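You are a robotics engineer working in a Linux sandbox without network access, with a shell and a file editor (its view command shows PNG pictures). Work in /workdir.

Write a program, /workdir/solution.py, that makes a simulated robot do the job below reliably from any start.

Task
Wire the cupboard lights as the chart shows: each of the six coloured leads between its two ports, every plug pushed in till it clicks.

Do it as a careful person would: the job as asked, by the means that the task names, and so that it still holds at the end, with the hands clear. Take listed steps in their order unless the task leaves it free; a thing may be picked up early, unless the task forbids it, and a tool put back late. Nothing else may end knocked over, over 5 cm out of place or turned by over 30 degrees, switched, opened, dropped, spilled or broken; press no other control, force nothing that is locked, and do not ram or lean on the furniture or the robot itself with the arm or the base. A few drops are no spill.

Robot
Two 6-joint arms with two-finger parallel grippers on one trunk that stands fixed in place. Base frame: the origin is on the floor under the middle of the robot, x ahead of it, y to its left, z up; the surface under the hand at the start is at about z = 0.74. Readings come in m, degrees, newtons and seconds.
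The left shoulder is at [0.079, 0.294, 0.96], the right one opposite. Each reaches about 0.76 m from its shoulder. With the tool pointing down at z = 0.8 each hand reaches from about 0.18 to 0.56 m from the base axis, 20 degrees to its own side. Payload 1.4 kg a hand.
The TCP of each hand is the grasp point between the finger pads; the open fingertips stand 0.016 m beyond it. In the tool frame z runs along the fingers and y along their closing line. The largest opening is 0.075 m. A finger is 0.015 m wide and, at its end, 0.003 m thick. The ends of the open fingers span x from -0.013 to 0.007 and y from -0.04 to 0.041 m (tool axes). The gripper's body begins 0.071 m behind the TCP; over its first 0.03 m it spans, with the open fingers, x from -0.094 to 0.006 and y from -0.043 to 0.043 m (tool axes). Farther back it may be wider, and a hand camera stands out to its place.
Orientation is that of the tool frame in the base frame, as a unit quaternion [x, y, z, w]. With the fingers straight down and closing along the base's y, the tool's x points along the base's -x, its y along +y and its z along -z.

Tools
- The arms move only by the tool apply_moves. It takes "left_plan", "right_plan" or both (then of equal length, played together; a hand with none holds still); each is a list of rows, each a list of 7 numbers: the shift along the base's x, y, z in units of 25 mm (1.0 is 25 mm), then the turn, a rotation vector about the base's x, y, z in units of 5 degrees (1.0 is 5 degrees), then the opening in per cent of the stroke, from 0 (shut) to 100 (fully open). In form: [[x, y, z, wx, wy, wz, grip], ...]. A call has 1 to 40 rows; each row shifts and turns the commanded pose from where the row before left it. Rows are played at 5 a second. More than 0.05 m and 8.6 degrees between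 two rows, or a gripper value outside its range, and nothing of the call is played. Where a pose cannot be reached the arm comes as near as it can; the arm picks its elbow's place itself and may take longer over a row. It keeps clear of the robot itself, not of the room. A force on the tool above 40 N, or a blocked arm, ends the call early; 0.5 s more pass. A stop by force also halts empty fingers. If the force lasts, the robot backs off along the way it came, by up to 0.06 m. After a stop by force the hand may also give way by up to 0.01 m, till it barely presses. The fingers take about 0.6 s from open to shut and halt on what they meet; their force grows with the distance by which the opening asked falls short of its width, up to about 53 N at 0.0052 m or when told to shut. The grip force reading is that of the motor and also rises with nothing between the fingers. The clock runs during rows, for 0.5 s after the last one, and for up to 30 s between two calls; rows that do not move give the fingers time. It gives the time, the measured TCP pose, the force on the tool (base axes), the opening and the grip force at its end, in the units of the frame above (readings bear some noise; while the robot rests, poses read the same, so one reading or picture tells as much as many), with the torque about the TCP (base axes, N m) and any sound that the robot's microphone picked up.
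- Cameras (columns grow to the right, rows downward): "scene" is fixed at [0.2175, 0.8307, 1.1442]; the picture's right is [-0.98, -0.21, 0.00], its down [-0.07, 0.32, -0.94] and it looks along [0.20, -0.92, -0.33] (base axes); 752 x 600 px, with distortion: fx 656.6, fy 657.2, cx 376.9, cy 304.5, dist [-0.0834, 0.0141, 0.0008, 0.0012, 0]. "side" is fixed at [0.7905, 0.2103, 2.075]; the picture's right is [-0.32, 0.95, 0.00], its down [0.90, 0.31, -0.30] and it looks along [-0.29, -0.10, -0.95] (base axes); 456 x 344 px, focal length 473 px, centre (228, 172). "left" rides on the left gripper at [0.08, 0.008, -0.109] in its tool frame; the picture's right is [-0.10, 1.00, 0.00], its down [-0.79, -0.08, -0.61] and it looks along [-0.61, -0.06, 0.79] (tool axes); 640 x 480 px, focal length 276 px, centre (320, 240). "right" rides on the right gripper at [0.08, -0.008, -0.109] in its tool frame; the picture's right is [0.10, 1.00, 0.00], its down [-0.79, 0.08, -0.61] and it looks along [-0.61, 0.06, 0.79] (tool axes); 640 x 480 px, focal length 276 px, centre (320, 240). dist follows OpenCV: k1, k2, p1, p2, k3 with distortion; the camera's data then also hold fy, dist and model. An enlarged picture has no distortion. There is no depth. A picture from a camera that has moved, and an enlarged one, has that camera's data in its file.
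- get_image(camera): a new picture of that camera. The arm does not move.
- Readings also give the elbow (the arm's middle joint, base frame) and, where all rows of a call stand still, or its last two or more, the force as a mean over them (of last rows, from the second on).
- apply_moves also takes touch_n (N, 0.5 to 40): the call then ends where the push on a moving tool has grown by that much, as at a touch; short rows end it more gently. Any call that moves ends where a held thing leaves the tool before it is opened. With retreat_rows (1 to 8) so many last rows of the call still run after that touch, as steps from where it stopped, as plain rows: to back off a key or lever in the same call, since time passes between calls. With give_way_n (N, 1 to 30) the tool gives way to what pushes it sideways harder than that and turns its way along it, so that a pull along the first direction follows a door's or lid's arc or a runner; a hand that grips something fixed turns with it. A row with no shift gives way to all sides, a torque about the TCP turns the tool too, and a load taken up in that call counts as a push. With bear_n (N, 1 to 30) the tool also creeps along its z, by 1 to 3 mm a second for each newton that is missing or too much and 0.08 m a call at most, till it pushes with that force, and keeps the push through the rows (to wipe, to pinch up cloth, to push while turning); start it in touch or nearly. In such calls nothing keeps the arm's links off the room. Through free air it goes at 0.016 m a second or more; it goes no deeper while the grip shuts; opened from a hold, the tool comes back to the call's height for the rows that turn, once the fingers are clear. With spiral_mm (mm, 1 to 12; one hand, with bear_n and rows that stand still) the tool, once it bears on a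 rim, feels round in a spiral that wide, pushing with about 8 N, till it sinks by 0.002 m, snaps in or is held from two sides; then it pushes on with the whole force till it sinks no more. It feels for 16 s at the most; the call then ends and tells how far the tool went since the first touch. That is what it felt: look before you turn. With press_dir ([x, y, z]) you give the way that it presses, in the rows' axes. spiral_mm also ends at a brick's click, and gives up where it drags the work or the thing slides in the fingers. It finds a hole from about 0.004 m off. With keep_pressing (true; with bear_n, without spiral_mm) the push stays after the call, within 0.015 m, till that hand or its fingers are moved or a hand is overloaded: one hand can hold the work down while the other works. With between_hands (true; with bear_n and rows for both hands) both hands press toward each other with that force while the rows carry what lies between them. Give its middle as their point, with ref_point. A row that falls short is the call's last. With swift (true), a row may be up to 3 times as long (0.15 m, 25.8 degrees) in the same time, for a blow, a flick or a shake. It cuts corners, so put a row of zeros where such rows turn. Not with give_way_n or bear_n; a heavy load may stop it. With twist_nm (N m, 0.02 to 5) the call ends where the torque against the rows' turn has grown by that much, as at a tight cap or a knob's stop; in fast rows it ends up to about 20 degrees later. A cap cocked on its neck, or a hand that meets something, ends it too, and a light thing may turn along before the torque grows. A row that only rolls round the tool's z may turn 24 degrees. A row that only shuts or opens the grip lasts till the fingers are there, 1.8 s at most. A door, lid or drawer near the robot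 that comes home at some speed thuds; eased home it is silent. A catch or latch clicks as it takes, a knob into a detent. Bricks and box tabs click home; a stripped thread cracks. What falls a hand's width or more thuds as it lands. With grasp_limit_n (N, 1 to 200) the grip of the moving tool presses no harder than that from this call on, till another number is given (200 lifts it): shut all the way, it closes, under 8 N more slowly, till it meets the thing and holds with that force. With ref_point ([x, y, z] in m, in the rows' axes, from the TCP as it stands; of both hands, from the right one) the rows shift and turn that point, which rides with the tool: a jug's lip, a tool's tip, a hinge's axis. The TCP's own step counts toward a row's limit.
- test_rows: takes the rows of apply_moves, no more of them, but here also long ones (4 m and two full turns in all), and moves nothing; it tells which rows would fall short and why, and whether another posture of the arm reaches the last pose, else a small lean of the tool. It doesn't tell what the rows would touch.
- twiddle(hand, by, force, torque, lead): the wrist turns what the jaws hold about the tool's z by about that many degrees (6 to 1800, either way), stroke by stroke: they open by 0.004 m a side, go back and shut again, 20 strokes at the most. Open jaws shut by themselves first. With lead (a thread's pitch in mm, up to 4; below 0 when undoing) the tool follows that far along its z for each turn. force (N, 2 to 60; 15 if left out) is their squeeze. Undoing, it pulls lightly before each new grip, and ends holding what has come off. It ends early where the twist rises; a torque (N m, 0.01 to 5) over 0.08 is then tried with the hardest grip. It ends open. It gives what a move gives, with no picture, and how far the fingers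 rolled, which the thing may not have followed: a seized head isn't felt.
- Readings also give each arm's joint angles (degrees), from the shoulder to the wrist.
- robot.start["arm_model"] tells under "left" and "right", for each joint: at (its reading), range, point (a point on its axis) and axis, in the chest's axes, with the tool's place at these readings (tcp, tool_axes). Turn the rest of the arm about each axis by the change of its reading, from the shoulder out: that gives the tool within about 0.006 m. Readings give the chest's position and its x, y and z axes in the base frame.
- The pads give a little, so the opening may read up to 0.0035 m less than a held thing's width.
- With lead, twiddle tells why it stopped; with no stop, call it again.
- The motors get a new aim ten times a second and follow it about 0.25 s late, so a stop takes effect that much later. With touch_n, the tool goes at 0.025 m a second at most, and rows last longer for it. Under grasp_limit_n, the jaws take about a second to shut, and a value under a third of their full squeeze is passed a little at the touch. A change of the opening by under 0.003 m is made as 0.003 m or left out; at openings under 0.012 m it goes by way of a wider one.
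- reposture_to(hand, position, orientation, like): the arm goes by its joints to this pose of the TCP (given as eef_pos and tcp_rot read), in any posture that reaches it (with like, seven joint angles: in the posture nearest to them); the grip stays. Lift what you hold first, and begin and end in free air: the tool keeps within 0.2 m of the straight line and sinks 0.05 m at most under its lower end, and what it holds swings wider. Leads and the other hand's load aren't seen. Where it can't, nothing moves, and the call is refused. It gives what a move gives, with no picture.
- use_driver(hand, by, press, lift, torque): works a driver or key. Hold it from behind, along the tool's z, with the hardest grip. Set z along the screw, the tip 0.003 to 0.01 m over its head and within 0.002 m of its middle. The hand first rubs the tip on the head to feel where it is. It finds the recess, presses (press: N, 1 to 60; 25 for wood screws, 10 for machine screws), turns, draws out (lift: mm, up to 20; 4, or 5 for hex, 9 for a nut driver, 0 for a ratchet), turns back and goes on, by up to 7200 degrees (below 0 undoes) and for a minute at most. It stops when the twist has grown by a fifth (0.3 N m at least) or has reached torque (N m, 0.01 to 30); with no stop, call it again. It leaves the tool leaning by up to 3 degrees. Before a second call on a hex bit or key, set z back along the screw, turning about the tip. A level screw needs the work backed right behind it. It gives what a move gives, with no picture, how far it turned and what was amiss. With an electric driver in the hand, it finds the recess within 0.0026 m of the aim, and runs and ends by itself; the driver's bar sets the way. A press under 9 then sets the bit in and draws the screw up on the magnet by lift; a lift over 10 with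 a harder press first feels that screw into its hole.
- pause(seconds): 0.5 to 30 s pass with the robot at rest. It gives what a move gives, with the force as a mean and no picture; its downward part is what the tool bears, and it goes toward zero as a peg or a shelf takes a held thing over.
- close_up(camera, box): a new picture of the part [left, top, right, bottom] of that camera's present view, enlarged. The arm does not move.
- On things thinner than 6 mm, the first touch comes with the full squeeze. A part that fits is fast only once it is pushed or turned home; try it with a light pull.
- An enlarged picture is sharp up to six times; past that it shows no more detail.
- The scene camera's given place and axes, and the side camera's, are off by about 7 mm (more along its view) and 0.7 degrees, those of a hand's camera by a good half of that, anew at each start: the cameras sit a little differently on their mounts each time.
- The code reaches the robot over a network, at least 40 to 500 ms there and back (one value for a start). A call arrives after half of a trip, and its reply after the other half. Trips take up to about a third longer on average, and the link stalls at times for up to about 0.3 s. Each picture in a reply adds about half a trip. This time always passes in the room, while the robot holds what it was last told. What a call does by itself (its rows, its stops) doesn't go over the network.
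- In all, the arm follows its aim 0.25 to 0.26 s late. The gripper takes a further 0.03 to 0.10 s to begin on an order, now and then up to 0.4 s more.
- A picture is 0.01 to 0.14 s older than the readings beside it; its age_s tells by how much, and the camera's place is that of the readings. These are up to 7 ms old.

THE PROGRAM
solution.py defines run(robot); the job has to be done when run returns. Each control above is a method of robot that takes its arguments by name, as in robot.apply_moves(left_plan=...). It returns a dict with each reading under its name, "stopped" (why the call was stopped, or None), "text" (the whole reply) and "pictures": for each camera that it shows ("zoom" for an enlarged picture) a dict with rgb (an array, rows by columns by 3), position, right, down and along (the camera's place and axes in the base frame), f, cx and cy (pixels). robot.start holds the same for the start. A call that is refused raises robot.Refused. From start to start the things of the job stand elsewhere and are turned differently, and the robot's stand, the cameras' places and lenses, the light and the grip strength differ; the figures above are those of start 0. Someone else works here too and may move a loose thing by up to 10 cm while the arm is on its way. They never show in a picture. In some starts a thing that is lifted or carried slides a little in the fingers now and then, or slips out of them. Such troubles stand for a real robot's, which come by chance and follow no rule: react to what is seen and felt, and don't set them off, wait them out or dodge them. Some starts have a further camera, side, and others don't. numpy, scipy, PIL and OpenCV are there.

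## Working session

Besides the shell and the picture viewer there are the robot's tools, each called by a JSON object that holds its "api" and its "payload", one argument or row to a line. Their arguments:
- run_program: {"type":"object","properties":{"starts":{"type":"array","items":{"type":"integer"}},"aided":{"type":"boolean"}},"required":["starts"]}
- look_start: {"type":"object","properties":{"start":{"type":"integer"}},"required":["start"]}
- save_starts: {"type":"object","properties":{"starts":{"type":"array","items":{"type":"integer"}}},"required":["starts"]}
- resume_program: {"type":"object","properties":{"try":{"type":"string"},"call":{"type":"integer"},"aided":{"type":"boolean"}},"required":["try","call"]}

Start 0 reads:
time: 0.0
left_eef_pos: [0.3364, 0.2052, 0.9858]
left_tcp_rot: [0.001, 1.0, 0.0, -0.002]
left_ft_force: [-0.4, 0.4, -0.7]
left_ft_torque: [-0.01, 0.0, 0.0]
left_finger_gap: 0.0749
left_grasp_force: 0.0
left_joint angles: [16.5, 13.8, 0.0, 87.8, 78.6, 90.0, 16.4]
left_elbow: [0.14, 0.2762, 1.2159]
right_eef_pos: [0.2573, -0.0858, 0.9858]
right_tcp_rot: [-0.003, 1.0, 0.002, -0.004]
right_ft_force: [0.0, 0.1, -0.1]
right_ft_torque: [0.0, 0.0, 0.02]
right_finger_gap: 0.0749
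right_grasp_force: 0.0
right_joint angles: [41.4, 11.3, 0.0, 90.9, 78.0, 89.5, 41.1]
right_elbow: [0.1139, -0.253, 1.2191]
chest position: [0.0001, 0.0001, 0.96]
chest axes: [[1.0, 0.0, 0.0], [0.0, 1.0, 0.0], [0.0, 0.0, 1.0]]
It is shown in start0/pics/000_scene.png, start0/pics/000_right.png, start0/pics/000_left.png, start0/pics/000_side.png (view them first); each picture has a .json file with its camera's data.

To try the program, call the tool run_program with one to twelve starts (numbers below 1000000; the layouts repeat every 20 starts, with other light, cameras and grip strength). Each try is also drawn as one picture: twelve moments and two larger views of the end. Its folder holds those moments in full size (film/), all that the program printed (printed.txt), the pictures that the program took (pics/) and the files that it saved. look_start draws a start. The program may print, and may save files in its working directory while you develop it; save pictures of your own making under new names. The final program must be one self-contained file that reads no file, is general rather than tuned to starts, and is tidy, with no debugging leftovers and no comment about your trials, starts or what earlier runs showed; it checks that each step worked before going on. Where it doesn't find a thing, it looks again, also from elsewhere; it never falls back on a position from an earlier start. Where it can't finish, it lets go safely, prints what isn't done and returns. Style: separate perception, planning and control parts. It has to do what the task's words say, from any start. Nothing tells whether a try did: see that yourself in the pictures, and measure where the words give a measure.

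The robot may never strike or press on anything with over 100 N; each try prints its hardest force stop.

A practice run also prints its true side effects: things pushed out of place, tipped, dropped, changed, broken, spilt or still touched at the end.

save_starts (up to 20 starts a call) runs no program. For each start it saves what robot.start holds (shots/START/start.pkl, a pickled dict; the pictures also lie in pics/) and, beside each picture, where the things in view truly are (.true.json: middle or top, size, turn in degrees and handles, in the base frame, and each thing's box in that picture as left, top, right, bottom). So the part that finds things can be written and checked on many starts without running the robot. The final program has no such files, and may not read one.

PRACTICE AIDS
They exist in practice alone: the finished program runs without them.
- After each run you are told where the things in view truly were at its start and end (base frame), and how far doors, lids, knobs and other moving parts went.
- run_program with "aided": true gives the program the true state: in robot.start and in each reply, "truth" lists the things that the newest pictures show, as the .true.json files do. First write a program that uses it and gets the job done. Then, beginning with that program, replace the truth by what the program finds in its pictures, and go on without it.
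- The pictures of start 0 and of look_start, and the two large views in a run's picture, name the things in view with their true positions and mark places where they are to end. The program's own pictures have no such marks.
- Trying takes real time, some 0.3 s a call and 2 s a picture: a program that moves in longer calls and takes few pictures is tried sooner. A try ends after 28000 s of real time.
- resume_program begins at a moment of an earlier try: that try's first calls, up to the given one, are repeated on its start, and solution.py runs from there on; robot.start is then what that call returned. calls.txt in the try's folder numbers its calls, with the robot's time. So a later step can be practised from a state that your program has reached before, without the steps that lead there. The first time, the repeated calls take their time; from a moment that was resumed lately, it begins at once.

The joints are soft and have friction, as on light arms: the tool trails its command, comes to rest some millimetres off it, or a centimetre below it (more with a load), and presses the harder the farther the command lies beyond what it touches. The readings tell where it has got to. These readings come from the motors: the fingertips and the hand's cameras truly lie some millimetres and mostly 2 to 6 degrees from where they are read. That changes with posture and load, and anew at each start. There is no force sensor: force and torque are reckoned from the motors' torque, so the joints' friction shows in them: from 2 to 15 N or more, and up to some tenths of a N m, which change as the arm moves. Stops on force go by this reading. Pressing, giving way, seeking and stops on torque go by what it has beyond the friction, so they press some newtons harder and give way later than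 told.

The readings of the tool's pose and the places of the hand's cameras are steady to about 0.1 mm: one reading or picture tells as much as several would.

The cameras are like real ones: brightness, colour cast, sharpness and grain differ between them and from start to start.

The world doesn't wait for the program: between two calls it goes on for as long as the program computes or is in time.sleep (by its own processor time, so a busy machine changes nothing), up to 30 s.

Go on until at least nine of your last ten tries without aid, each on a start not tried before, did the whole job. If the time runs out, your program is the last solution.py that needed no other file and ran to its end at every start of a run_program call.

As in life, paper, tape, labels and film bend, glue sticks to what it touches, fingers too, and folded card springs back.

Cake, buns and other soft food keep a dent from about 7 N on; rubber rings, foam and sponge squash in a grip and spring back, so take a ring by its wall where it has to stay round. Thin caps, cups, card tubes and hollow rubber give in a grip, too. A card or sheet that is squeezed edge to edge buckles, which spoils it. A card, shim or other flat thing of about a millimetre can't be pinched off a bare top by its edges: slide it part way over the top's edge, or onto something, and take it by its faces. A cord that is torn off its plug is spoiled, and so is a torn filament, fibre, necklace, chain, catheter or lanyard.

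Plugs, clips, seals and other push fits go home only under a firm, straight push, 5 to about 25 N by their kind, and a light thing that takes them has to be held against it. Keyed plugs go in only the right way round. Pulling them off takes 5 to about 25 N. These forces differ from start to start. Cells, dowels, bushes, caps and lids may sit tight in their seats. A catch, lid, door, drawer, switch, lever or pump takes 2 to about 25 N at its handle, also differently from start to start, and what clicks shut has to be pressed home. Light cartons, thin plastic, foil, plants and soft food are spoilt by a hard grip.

```bash
cd /workdir; ls -laR . | head -50; cat start0/pics/*.json; nproc; free -g; python3 -c "import cv2, scipy, numpy; print(cv2.__version__, scipy.__version__, numpy.__version__)"; pip list 2>/dev/null
```

```text
.:
total 16
drwxr-xr-x  4 agent agent 4096 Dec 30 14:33 .
drwxr-xr-x 22 root  root  4096 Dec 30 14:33 ..
drwxr-xr-x  2 agent agent 4096 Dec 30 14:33 pics
drwxr-xr-x  3 agent agent 4096 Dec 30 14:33 start0

./pics:
total 8
drwxr-xr-x 2 agent agent 4096 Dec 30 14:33 .
drwxr-xr-x 4 agent agent 4096 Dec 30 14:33 ..

./start0:
total 12
drwxr-xr-x 3 agent agent 4096 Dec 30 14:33 .
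drwxr-xr-x 4 agent agent 4096 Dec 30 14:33 ..
drwxr-xr-x 2 agent agent 4096 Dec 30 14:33 pics

./start0/pics:
total 1908
drwxr-xr-x 2 agent agent   4096 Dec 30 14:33 .
drwxr-xr-x 3 agent agent   4096 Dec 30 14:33 ..
-rw-r--r-- 1 agent agent    198 Jan  1  1970 000_left.json
-rw-r--r-- 1 agent agent 516859 Jan  1  1970 000_left.png
-rw-r--r-- 1 agent agent    199 Jan  1  1970 000_right.json
-rw-r--r-- 1 agent agent 477004 Jan  1  1970 000_right.png
-rw-r--r-- 1 agent agent    276 Jan  1  1970 000_scene.json
-rw-r--r-- 1 agent agent 694379 Jan  1  1970 000_scene.png
-rw-r--r-- 1 agent agent    193 Jan  1  1970 000_side.json
-rw-r--r-- 1 agent agent 232775 Jan  1  1970 000_side.png
{"position": [0.2561, 0.2115, 1.0952], "right": [0.0993, 0.995, 0.0007], "down": [0.7897, -0.0793, 0.6083], "along": [0.6054, -0.0598, -0.7937], "f": 276.2, "cx": 320.0, "cy": 240.0, "age_s": 0.113}{"position": [0.1781, -0.0945, 1.0953], "right": [-0.1016, 0.9948, 0.0049], "down": [0.7919, 0.0779, 0.6057], "along": [0.6022, 0.0654, -0.7957], "f": 276.2, "cx": 320.0, "cy": 240.0, "age_s": 0.126}{"position": [0.2175, 0.8307, 1.1442], "right": [-0.9778, -0.2094, 0.0], "down": [-0.069, 0.3222, -0.9442], "along": [0.1977, -0.9232, -0.3295], "f": 656.6, "cx": 376.9, "cy": 304.5, "fy": 657.2, "dist": [-0.0834, 0.0141, 0.0008, 0.0012, 0], "model": "radial", "age_s": 0.126}{"position": [0.7905, 0.2103, 2.075], "right": [-0.3248, 0.9458, 0.0], "down": [0.9007, 0.3093, -0.305], "along": [-0.2884, -0.099, -0.9524], "f": 472.6, "cx": 228.0, "cy": 172.0, "age_s": 0.1}2
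               total        used        free      shared  buff/cache   available
Mem:               3           0           3           0           0           3
Swap:              0           0           0
4.12.0 1.16.1 2.3.5
```

View /workdir/start0/pics/000_scene.png

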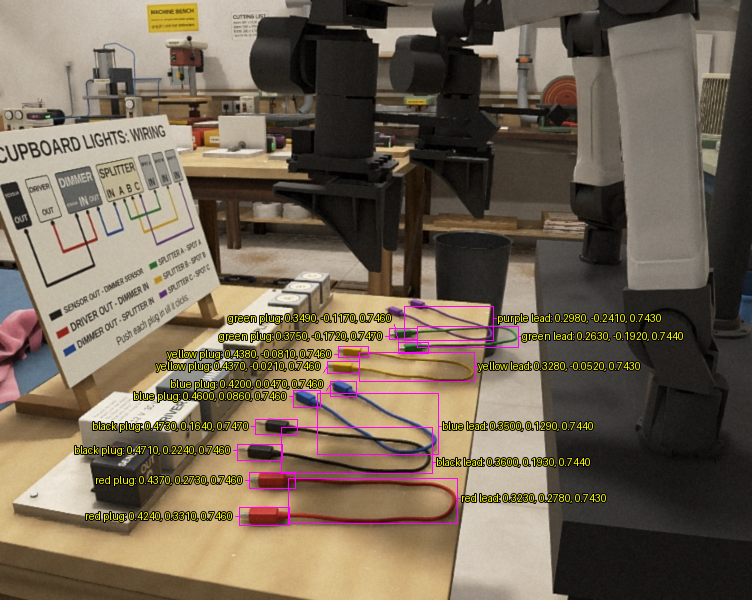

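View /workdir/start0/pics/000_right.png

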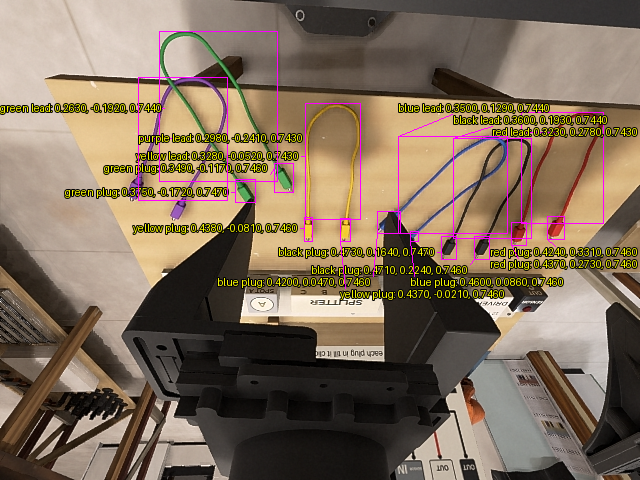

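View /workdir/start0/pics/000_left.png

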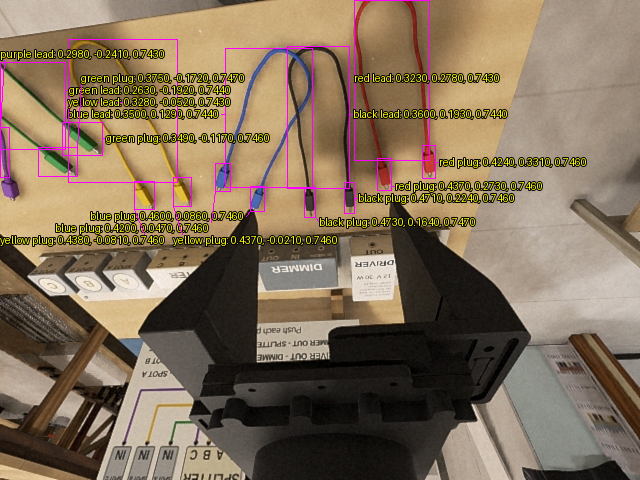

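View /workdir/start0/pics/000_side.png

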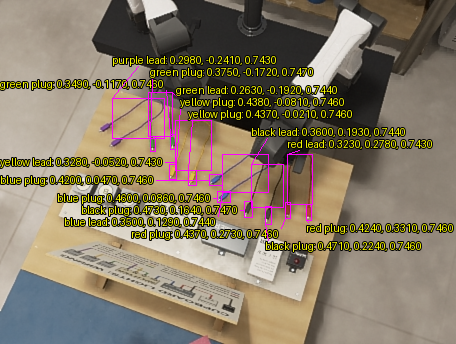

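{"api": "save_starts", "payload": {
  "starts": [0,1,2,3,4,5,6,7,8,9,10,11,12,13,14,15,16,17,18,19]
}}

```text
shots/0: start.pkl, pics/000_scene.true.json, pics/000_right.true.json, pics/000_left.true.json, pics/000_side.true.json
shots/1: start.pkl, pics/000_scene.true.json, pics/000_right.true.json, pics/000_left.true.json, pics/000_side.true.json
shots/2: start.pkl, pics/000_scene.true.json, pics/000_right.true.json, pics/000_left.true.json, pics/000_side.true.json
shots/3: start.pkl, pics/000_scene.true.json, pics/000_right.true.json, pics/000_left.true.json, pics/000_side.true.json
shots/4: start.pkl, pics/000_scene.true.json, pics/000_right.true.json, pics/000_left.true.json, pics/000_side.true.json
shots/5: start.pkl, pics/000_scene.true.json, pics/000_right.true.json, pics/000_left.true.json, pics/000_side.true.json
shots/6: start.pkl, pics/000_scene.true.json, pics/000_right.true.json, pics/000_left.true.json, pics/000_side.true.json
shots/7: start.pkl, pics/000_scene.true.json, pics/000_right.true.json, pics/000_left.true.json, pics/000_side.true.json
shots/8: start.pkl, pics/000_scene.true.json, pics/000_right.true.json, pics/000_left.true.json, pics/000_side.true.json
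shots/9: start.pkl, pics/000_scene.true.json, pics/000_right.true.json, pics/000_left.true.json, pics/000_side.true.json
shots/10: start.pkl, pics/000_scene.true.json, pics/000_right.true.json, pics/000_left.true.json, pics/000_side.true.json
shots/11: start.pkl, pics/000_scene.true.json, pics/000_right.true.json, pics/000_left.true.json, pics/000_side.true.json
shots/12: start.pkl, pics/000_scene.true.json, pics/000_right.true.json, pics/000_left.true.json, pics/000_side.true.json
shots/13: start.pkl, pics/000_scene.true.json, pics/000_right.true.json, pics/000_left.true.json, pics/000_side.true.json
shots/14: start.pkl, pics/000_scene.true.json, pics/000_right.true.json, pics/000_left.true.json, pics/000_side.true.json
shots/15: start.pkl, pics/000_scene.true.json, pics/000_right.true.json, pics/000_left.true.json, pics/000_side.true.json
shots/16: start.pkl, pics/000_scene.true.json, pics/000_right.true.json, pics/000_left.true.json, pics/000_side.true.json
shots/17: start.pkl, pics/000_scene.true.json, pics/000_right.true.json, pics/000_left.true.json, pics/000_side.true.json
shots/18: start.pkl, pics/000_scene.true.json, pics/000_right.true.json, pics/000_left.true.json, pics/000_side.true.json
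shots/19: start.pkl, pics/000_scene.true.json, pics/000_right.true.json, pics/000_left.true.json, pics/000_side.true.json
```

{"api": "look_start", "payload": {
  "start": 1
}}

```text
time: 0.0
left_eef_pos: [0.2975, 0.1487, 0.9863]
left_tcp_rot: [0.003, 1.0, -0.006, 0.0]
left_ft_force: [-0.2, 0.6, 0.1]
left_ft_torque: [-0.01, 0.01, 0.0]
left_finger_gap: 0.075
left_grasp_force: 0.1
left_joint angles: [28.0, 10.1, 0.0, 92.1, 77.5, 89.4, 27.7]
left_elbow: [0.1188, 0.269, 1.22]
right_eef_pos: [0.262, -0.0787, 0.9854]
right_tcp_rot: [-0.003, 1.0, -0.002, 0.003]
right_ft_force: [0.2, 0.0, -0.3]
right_ft_torque: [-0.01, -0.03, 0.01]
right_finger_gap: 0.075
right_grasp_force: 0.0
right_joint angles: [42.1, 12.9, 0.0, 88.9, 78.2, 90.3, 41.9]
right_elbow: [0.119, -0.2469, 1.217]
chest position: [0.0, 0.0, 0.9601]
chest axes: [[1.0, 0.0, 0.0], [0.0, 1.0, 0.0], [0.0, 0.0, 1.0]]
pictures: runs/002_start1/pics/000_scene.png, runs/002_start1/pics/000_right.png, runs/002_start1/pics/000_left.png, runs/002_start1/pics/000_side.png
```

```bash
cd /workdir; ls shots/0 shots/0/pics; cat shots/0/pics/000_scene.true.json; echo; cat shots/0/pics/000_left.true.json; python3 -c "
import pickle
d=pickle.load(open('shots/0/start.pkl','rb'))
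for k,v in d.items():
    if k=='pictures':
        for c,p in v.items(): print(c,{a:(b.shape if a=='rgb' else b) for a,b in p.items()})
    else: print(k,repr(v))
"
```

```text
shots/0:
pics
start.pkl

shots/0/pics:
000_left.json
000_left.png
000_left.true.json
000_right.json
000_right.png
000_right.true.json
000_scene.json
000_scene.png
000_scene.true.json
000_side.json
000_side.png
000_side.true.json
{"time_s": 0.0, "things": [{"name": "red lead", "centre": [0.323, 0.278, 0.743], "corners": [[0.403, 0.327, 0.746], [0.253, 0.284, 0.742], [0.257, 0.243, 0.742], [0.416, 0.268, 0.746]], "top_z": 0.747, "box": [288, 478, 457, 523]}, {"name": "red plug", "centre": [0.424, 0.331, 0.746], "size": [0.013, 0.013, 0.048], "yaw": -77.0, "tilt": 90, "foot_top_z": [0.74, 0.753], "box": [239, 507, 289, 525]}, {"name": "red plug", "centre": [0.437, 0.273, 0.746], "size": [0.013, 0.013, 0.048], "yaw": -77.0, "tilt": 90, "foot_top_z": [0.74, 0.753], "box": [249, 472, 295, 488]}, {"name": "black lead", "centre": [0.36, 0.193, 0.744], "corners": [[0.447, 0.223, 0.746], [0.292, 0.214, 0.742], [0.292, 0.17, 0.743], [0.449, 0.165, 0.746]], "top_z": 0.747, "box": [281, 427, 432, 473]}, {"name": "black plug", "centre": [0.471, 0.224, 0.746], "size": [0.013, 0.013, 0.052], "yaw": -88.0, "tilt": 90, "foot_top_z": [0.74, 0.753], "box": [237, 444, 282, 460]}, {"name": "black plug", "centre": [0.473, 0.164, 0.747], "size": [0.013, 0.013, 0.052], "yaw": -93.0, "tilt": 90, "foot_top_z": [0.74, 0.753], "box": [255, 419, 297, 434]}, {"name": "blue lead", "centre": [0.35, 0.129, 0.744], "corners": [[0.309, 0.185, 0.745], [0.281, 0.151, 0.746], [0.402, 0.058, 0.746], [0.441, 0.097, 0.746]], "top_z": 0.747, "box": [317, 393, 438, 454]}, {"name": "blue plug", "centre": [0.46, 0.086, 0.746], "size": [0.013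, 0.013, 0.048], "yaw": -121.0, "tilt": 90, "foot_top_z": [0.74, 0.753], "box": [293, 390, 320, 407]}, {"name": "blue plug", "centre": [0.42, 0.047, 0.746], "size": [0.013, 0.013, 0.048], "yaw": -123.0, "tilt": 90, "foot_top_z": [0.74, 0.753], "box": [330, 381, 356, 396]}, {"name": "yellow lead", "centre": [0.328, -0.052, 0.743], "corners": [[0.415, -0.021, 0.746], [0.26, -0.03, 0.742], [0.266, -0.075, 0.742], [0.416, -0.081, 0.746]], "top_z": 0.747, "box": [359, 352, 474, 381]}, {"name": "yellow plug", "centre": [0.437, -0.021, 0.746], "size": [0.013, 0.013, 0.048], "yaw": -89.0, "tilt": 90, "foot_top_z": [0.74, 0.753], "box": [327, 361, 359, 373]}, {"name": "yellow plug", "centre": [0.438, -0.081, 0.746], "size": [0.013, 0.013, 0.048], "yaw": -89.0, "tilt": 90, "foot_top_z": [0.74, 0.753], "box": [338, 346, 368, 357]}, {"name": "green lead", "centre": [0.263, -0.192, 0.744], "corners": [[0.33, -0.126, 0.746], [0.194, -0.201, 0.741], [0.211, -0.241, 0.744], [0.355, -0.181, 0.747]], "top_z": 0.748, "box": [417, 326, 518, 347]}, {"name": "green plug", "centre": [0.349, -0.117, 0.746], "size": [0.013, 0.013, 0.048], "yaw": -64.0, "tilt": 90, "foot_top_z": [0.74, 0.753], "box": [398, 342, 428, 353]}, {"name": "green plug", "centre": [0.375, -0.172, 0.747], "size": [0.013, 0.013, 0.048], "yaw": -66.0, "tilt": 89, "foot_top_z": [0.74, 0.754], "box": [389, 328, 417, 339]}, {"name": "purple lead", "centre": [0.298, -0.241, 0.743], "corners": [[0.254, -0.185, 0.742], [0.234, -0.226, 0.742], [0.355, -0.314, 0.746], [0.389, -0.264, 0.746]], "top_z": 0.747, "box": [404, 306, 493, 340]}]}
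{"time_s": 0.0, "things": [{"name": "red lead", "centre": [0.323, 0.278, 0.743], "corners": [[0.403, 0.327, 0.746], [0.253, 0.284, 0.742], [0.257, 0.243, 0.742], [0.416, 0.268, 0.746]], "top_z": 0.747, "box": [354, 0, 429, 160]}, {"name": "red plug", "centre": [0.424, 0.331, 0.746], "size": [0.013, 0.013, 0.048], "yaw": -77.0, "tilt": 90, "foot_top_z": [0.74, 0.753], "box": [422, 145, 435, 178]}, {"name": "red plug", "centre": [0.437, 0.273, 0.746], "size": [0.013, 0.013, 0.048], "yaw": -77.0, "tilt": 90, "foot_top_z": [0.74, 0.753], "box": [377, 158, 391, 190]}, {"name": "black lead", "centre": [0.36, 0.193, 0.744], "corners": [[0.447, 0.223, 0.746], [0.292, 0.214, 0.742], [0.292, 0.17, 0.743], [0.449, 0.165, 0.746]], "top_z": 0.747, "box": [287, 46, 349, 188]}, {"name": "black plug", "centre": [0.471, 0.224, 0.746], "size": [0.013, 0.013, 0.052], "yaw": -88.0, "tilt": 90, "foot_top_z": [0.74, 0.753], "box": [344, 182, 354, 213]}, {"name": "black plug", "centre": [0.473, 0.164, 0.747], "size": [0.013, 0.013, 0.052], "yaw": -93.0, "tilt": 90, "foot_top_z": [0.74, 0.753], "box": [304, 187, 315, 217]}, {"name": "blue lead", "centre": [0.35, 0.129, 0.744], "corners": [[0.309, 0.185, 0.745], [0.281, 0.151, 0.746], [0.402, 0.058, 0.746], [0.441, 0.097, 0.746]], "top_z": 0.747, "box": [225, 48, 312, 187]}, {"name": "blue plug", "centre": [0.46, 0.086, 0.746], "size": [0.013, 0.013, 0.048], "yaw": -121.0, "tilt": 90, "foot_top_z": [0.74, 0.753], "box": [250, 186, 264, 211]}, {"name": "blue plug", "centre": [0.42, 0.047, 0.746], "size": [0.013, 0.013, 0.048], "yaw": -123.0, "tilt": 90, "foot_top_z": [0.74, 0.753], "box": [215, 163, 230, 191]}, {"name": "yellow lead", "centre": [0.328, -0.052, 0.743], "corners": [[0.415, -0.021, 0.746], [0.26, -0.03, 0.742], [0.266, -0.075, 0.742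], [0.416, -0.081, 0.746]], "top_z": 0.747, "box": [68, 39, 177, 182]}, {"name": "yellow plug", "centre": [0.437, -0.021, 0.746], "size": [0.013, 0.013, 0.048], "yaw": -89.0, "tilt": 90, "foot_top_z": [0.74, 0.753], "box": [173, 177, 191, 206]}, {"name": "yellow plug", "centre": [0.438, -0.081, 0.746], "size": [0.013, 0.013, 0.048], "yaw": -89.0, "tilt": 90, "foot_top_z": [0.74, 0.753], "box": [134, 181, 154, 209]}, {"name": "green lead", "centre": [0.263, -0.192, 0.744], "corners": [[0.33, -0.126, 0.746], [0.194, -0.201, 0.741], [0.211, -0.241, 0.744], [0.355, -0.181, 0.747]], "top_z": 0.748, "box": [0, 62, 65, 149]}, {"name": "green plug", "centre": [0.349, -0.117, 0.746], "size": [0.013, 0.013, 0.048], "yaw": -64.0, "tilt": 90, "foot_top_z": [0.74, 0.753], "box": [62, 122, 102, 155]}, {"name": "green plug", "centre": [0.375, -0.172, 0.747], "size": [0.013, 0.013, 0.048], "yaw": -66.0, "tilt": 89, "foot_top_z": [0.74, 0.754], "box": [38, 147, 77, 176]}, {"name": "purple lead", "centre": [0.298, -0.241, 0.743], "corners": [[0.254, -0.185, 0.742], [0.234, -0.226, 0.742], [0.355, -0.314, 0.746], [0.389, -0.264, 0.746]], "top_z": 0.747, "box": [0, 127, 9, 177]}]}stopped None
text 'time: 0.0\nleft_eef_pos: [0.3364, 0.2052, 0.9858]\nleft_tcp_rot: [0.001, 1.0, 0.0, -0.002]\nleft_ft_force: [-0.4, 0.4, -0.7]\nleft_ft_torque: [-0.01, 0.0, 0.0]\nleft_finger_gap: 0.0749\nleft_grasp_force: 0.0\nleft_joint angles: [16.5, 13.8, 0.0, 87.8, 78.6, 90.0, 16.4]\nleft_elbow: [0.14, 0.2762, 1.2159]\nright_eef_pos: [0.2573, -0.0858, 0.9858]\nright_tcp_rot: [-0.003, 1.0, 0.002, -0.004]\nright_ft_force: [0.0, 0.1, -0.1]\nright_ft_torque: [0.0, 0.0, 0.02]\nright_finger_gap: 0.0749\nright_grasp_force: 0.0\nright_joint angles: [41.4, 11.3, 0.0, 90.9, 78.0, 89.5, 41.1]\nright_elbow: [0.1139, -0.253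, 1.2191]\nchest position: [0.0001, 0.0001, 0.96]\nchest axes: [[1.0, 0.0, 0.0], [0.0, 1.0, 0.0], [0.0, 0.0, 1.0]]'
time 0.0
left_eef_pos [0.3364, 0.2052, 0.9858]
left_tcp_rot [0.001, 1.0, 0.0, -0.002]
left_ft_force [-0.4, 0.4, -0.7]
left_ft_torque [-0.01, 0.0, 0.0]
left_finger_gap 0.0749
left_grasp_force 0.0
left_joint angles [16.5, 13.8, 0.0, 87.8, 78.6, 90.0, 16.4]
left_elbow [0.14, 0.2762, 1.2159]
right_eef_pos [0.2573, -0.0858, 0.9858]
right_tcp_rot [-0.003, 1.0, 0.002, -0.004]
right_ft_force [0.0, 0.1, -0.1]
right_ft_torque [0.0, 0.0, 0.02]
right_finger_gap 0.0749
right_grasp_force 0.0
right_joint angles [41.4, 11.3, 0.0, 90.9, 78.0, 89.5, 41.1]
right_elbow [0.1139, -0.253, 1.2191]
chest position [0.0001, 0.0001, 0.96]
chest axes [[1.0, 0.0, 0.0], [0.0, 1.0, 0.0], [0.0, 0.0, 1.0]]
scene {'position': array([0.2175, 0.8307, 1.1442]), 'right': array([-0.9778, -0.2094,  0.    ]), 'down': array([-0.069 ,  0.3222, -0.9442]), 'along': array([ 0.1977, -0.9232, -0.3295]), 'f': 656.6, 'cx': 376.9, 'cy': 304.5, 'fy': 657.2, 'dist': array([-0.0834,  0.0141,  0.0008,  0.0012,  0.    ]), 'model': 'radial', 'age_s': 0.126, 'rgb': (600, 752, 3)}
right {'position': array([ 0.1781, -0.0945,  1.0953]), 'right': array([-0.1016,  0.9948,  0.0049]), 'down': array([0.7919, 0.0779, 0.6057]), 'along': array([ 0.6022,  0.0654, -0.7957]), 'f': 276.2, 'cx': 320.0, 'cy': 240.0, 'age_s': 0.126, 'rgb': (480, 640, 3)}
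left {'position': array([0.2561, 0.2115, 1.0952]), 'right': array([9.93e-02, 9.95e-01, 7.00e-04]), 'down': array([ 0.7897, -0.0793,  0.6083]), 'along': array([ 0.6054, -0.0598, -0.7937]), 'f': 276.2, 'cx': 320.0, 'cy': 240.0, 'age_s': 0.113, 'rgb': (480, 640, 3)}
side {'position': array([0.7905, 0.2103, 2.075 ]), 'right': array([-0.3248,  0.9458,  0.    ]), 'down': array([ 0.9007,  0.3093, -0.305 ]), 'along': array([-0.2884, -0.099 , -0.9524]), 'f': 472.6, 'cx': 228.0, 'cy': 172.0, 'age_s': 0.1, 'rgb': (344, 456, 3)}
arm_model {'left': {'at': [16.49, 13.81, 0.0, 87.82, 78.6, 89.96, 16.43], 'range': [[-148.0, 173.0], [-88.0, 118.0], [0.0, 0.0], [2.0, 175.0], [-88.0, 88.0], [2.0, 178.0], [-118.0, 118.0]], 'point': [[0.06, 0.3, -0.0409], [0.0792, 0.2943, 0.0], [0.0792, 0.2943, 0.0], [0.1396, 0.2764, 0.2564], [0.3813, 0.2049, 0.2658], [0.4189, 0.1937, 0.1916], [0.3809, 0.205, 0.1565]], 'axis': [[0.0, 0.0, -1.0], [0.2839, 0.9589, 0.0], [0.0, 0.0, 0.0], [0.2839, 0.9589, 0.0], [0.2839, 0.9589, 0.0], [0.9589, -0.2839, -0.0039], [0.004, -0.0004, 1.0]], 'slides': [False, False, False, False, False, False, False], 'tcp': [0.3364, 0.2051, 0.0256], 'tool_axes': [[-1.0, 0.0012, 0.004], [0.0012, 1.0, 0.0004], [-0.004, 0.0004, -1.0]]}, 'right': {'at': [41.37, 11.28, 0.0, 90.93, 78.0, 89.55, 41.09], 'range': [[-148.0, 173.0], [-88.0, 118.0], [0.0, 0.0], [2.0, 175.0], [-88.0, 88.0], [2.0, 178.0], [-118.0, 118.0]], 'point': [[0.06, -0.3, -0.0409], [0.075, -0.2868, 0.0], [0.075, -0.2868, 0.0], [0.1137, -0.2526, 0.2589], [0.303, -0.086, 0.2657], [0.3324, -0.0601, 0.1916], [0.3025, -0.0861, 0.1564]], 'axis': [[0.0, 0.0, 1.0], [-0.6609, 0.7505, 0.0], [0.0, 0.0, 0.0], [-0.6609, 0.7505, 0.0], [-0.6609, 0.7505, 0.0], [-0.7504, -0.6609, 0.0037], [-0.008, 0.0035, -1.0]], 'slides': [False, False, False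, False, False, False, False], 'tcp': [0.2575, -0.0858, 0.0258], 'tool_axes': [[-1.0, -0.0049, 0.008], [-0.0049, 1.0, 0.0036], [-0.008, 0.0035, -1.0]]}}
```

View /workdir/runs/002_start1/pics/000_scene.png

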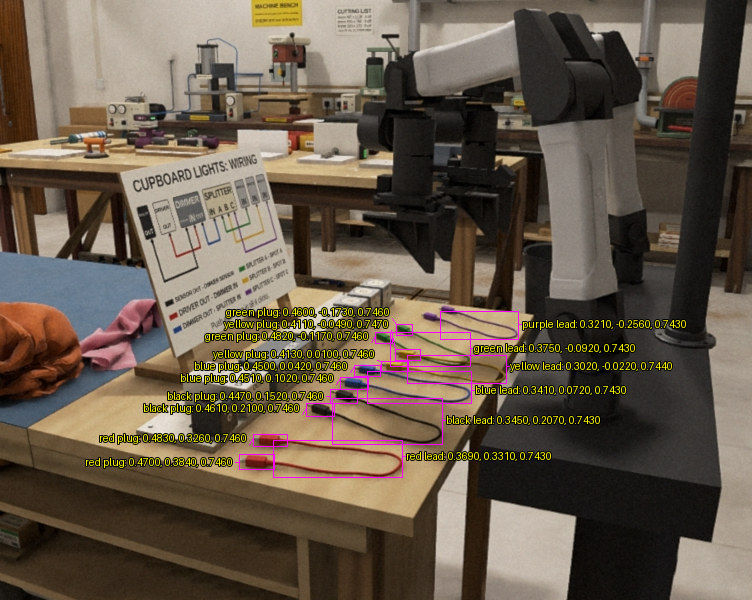

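```bash
cd /workdir; mkdir -p v; python3 -c "
import cv2, numpy as np
for cam,sz in (('scene',(500,400)),('left',(512,384)),('side',(456,344))):
  for part in range(2):
    ims=[]
    for s in range(part*10,part*10+9+part*0):
        im=cv2.imread(f'shots/{s}/pics/000_{cam}.png')
        im=cv2.resize(im,sz,interpolation=cv2.INTER_AREA); cv2.putText(im,str(s),(5,25),0,1,(0,255,0),2); ims.append(im)
    cv2.imwrite(f'v/m_{cam}{part}.png',np.vstack([np.hstack(ims[i*3:i*3+3]) for i in range(3)]))
"
```

```text
(no output)
```

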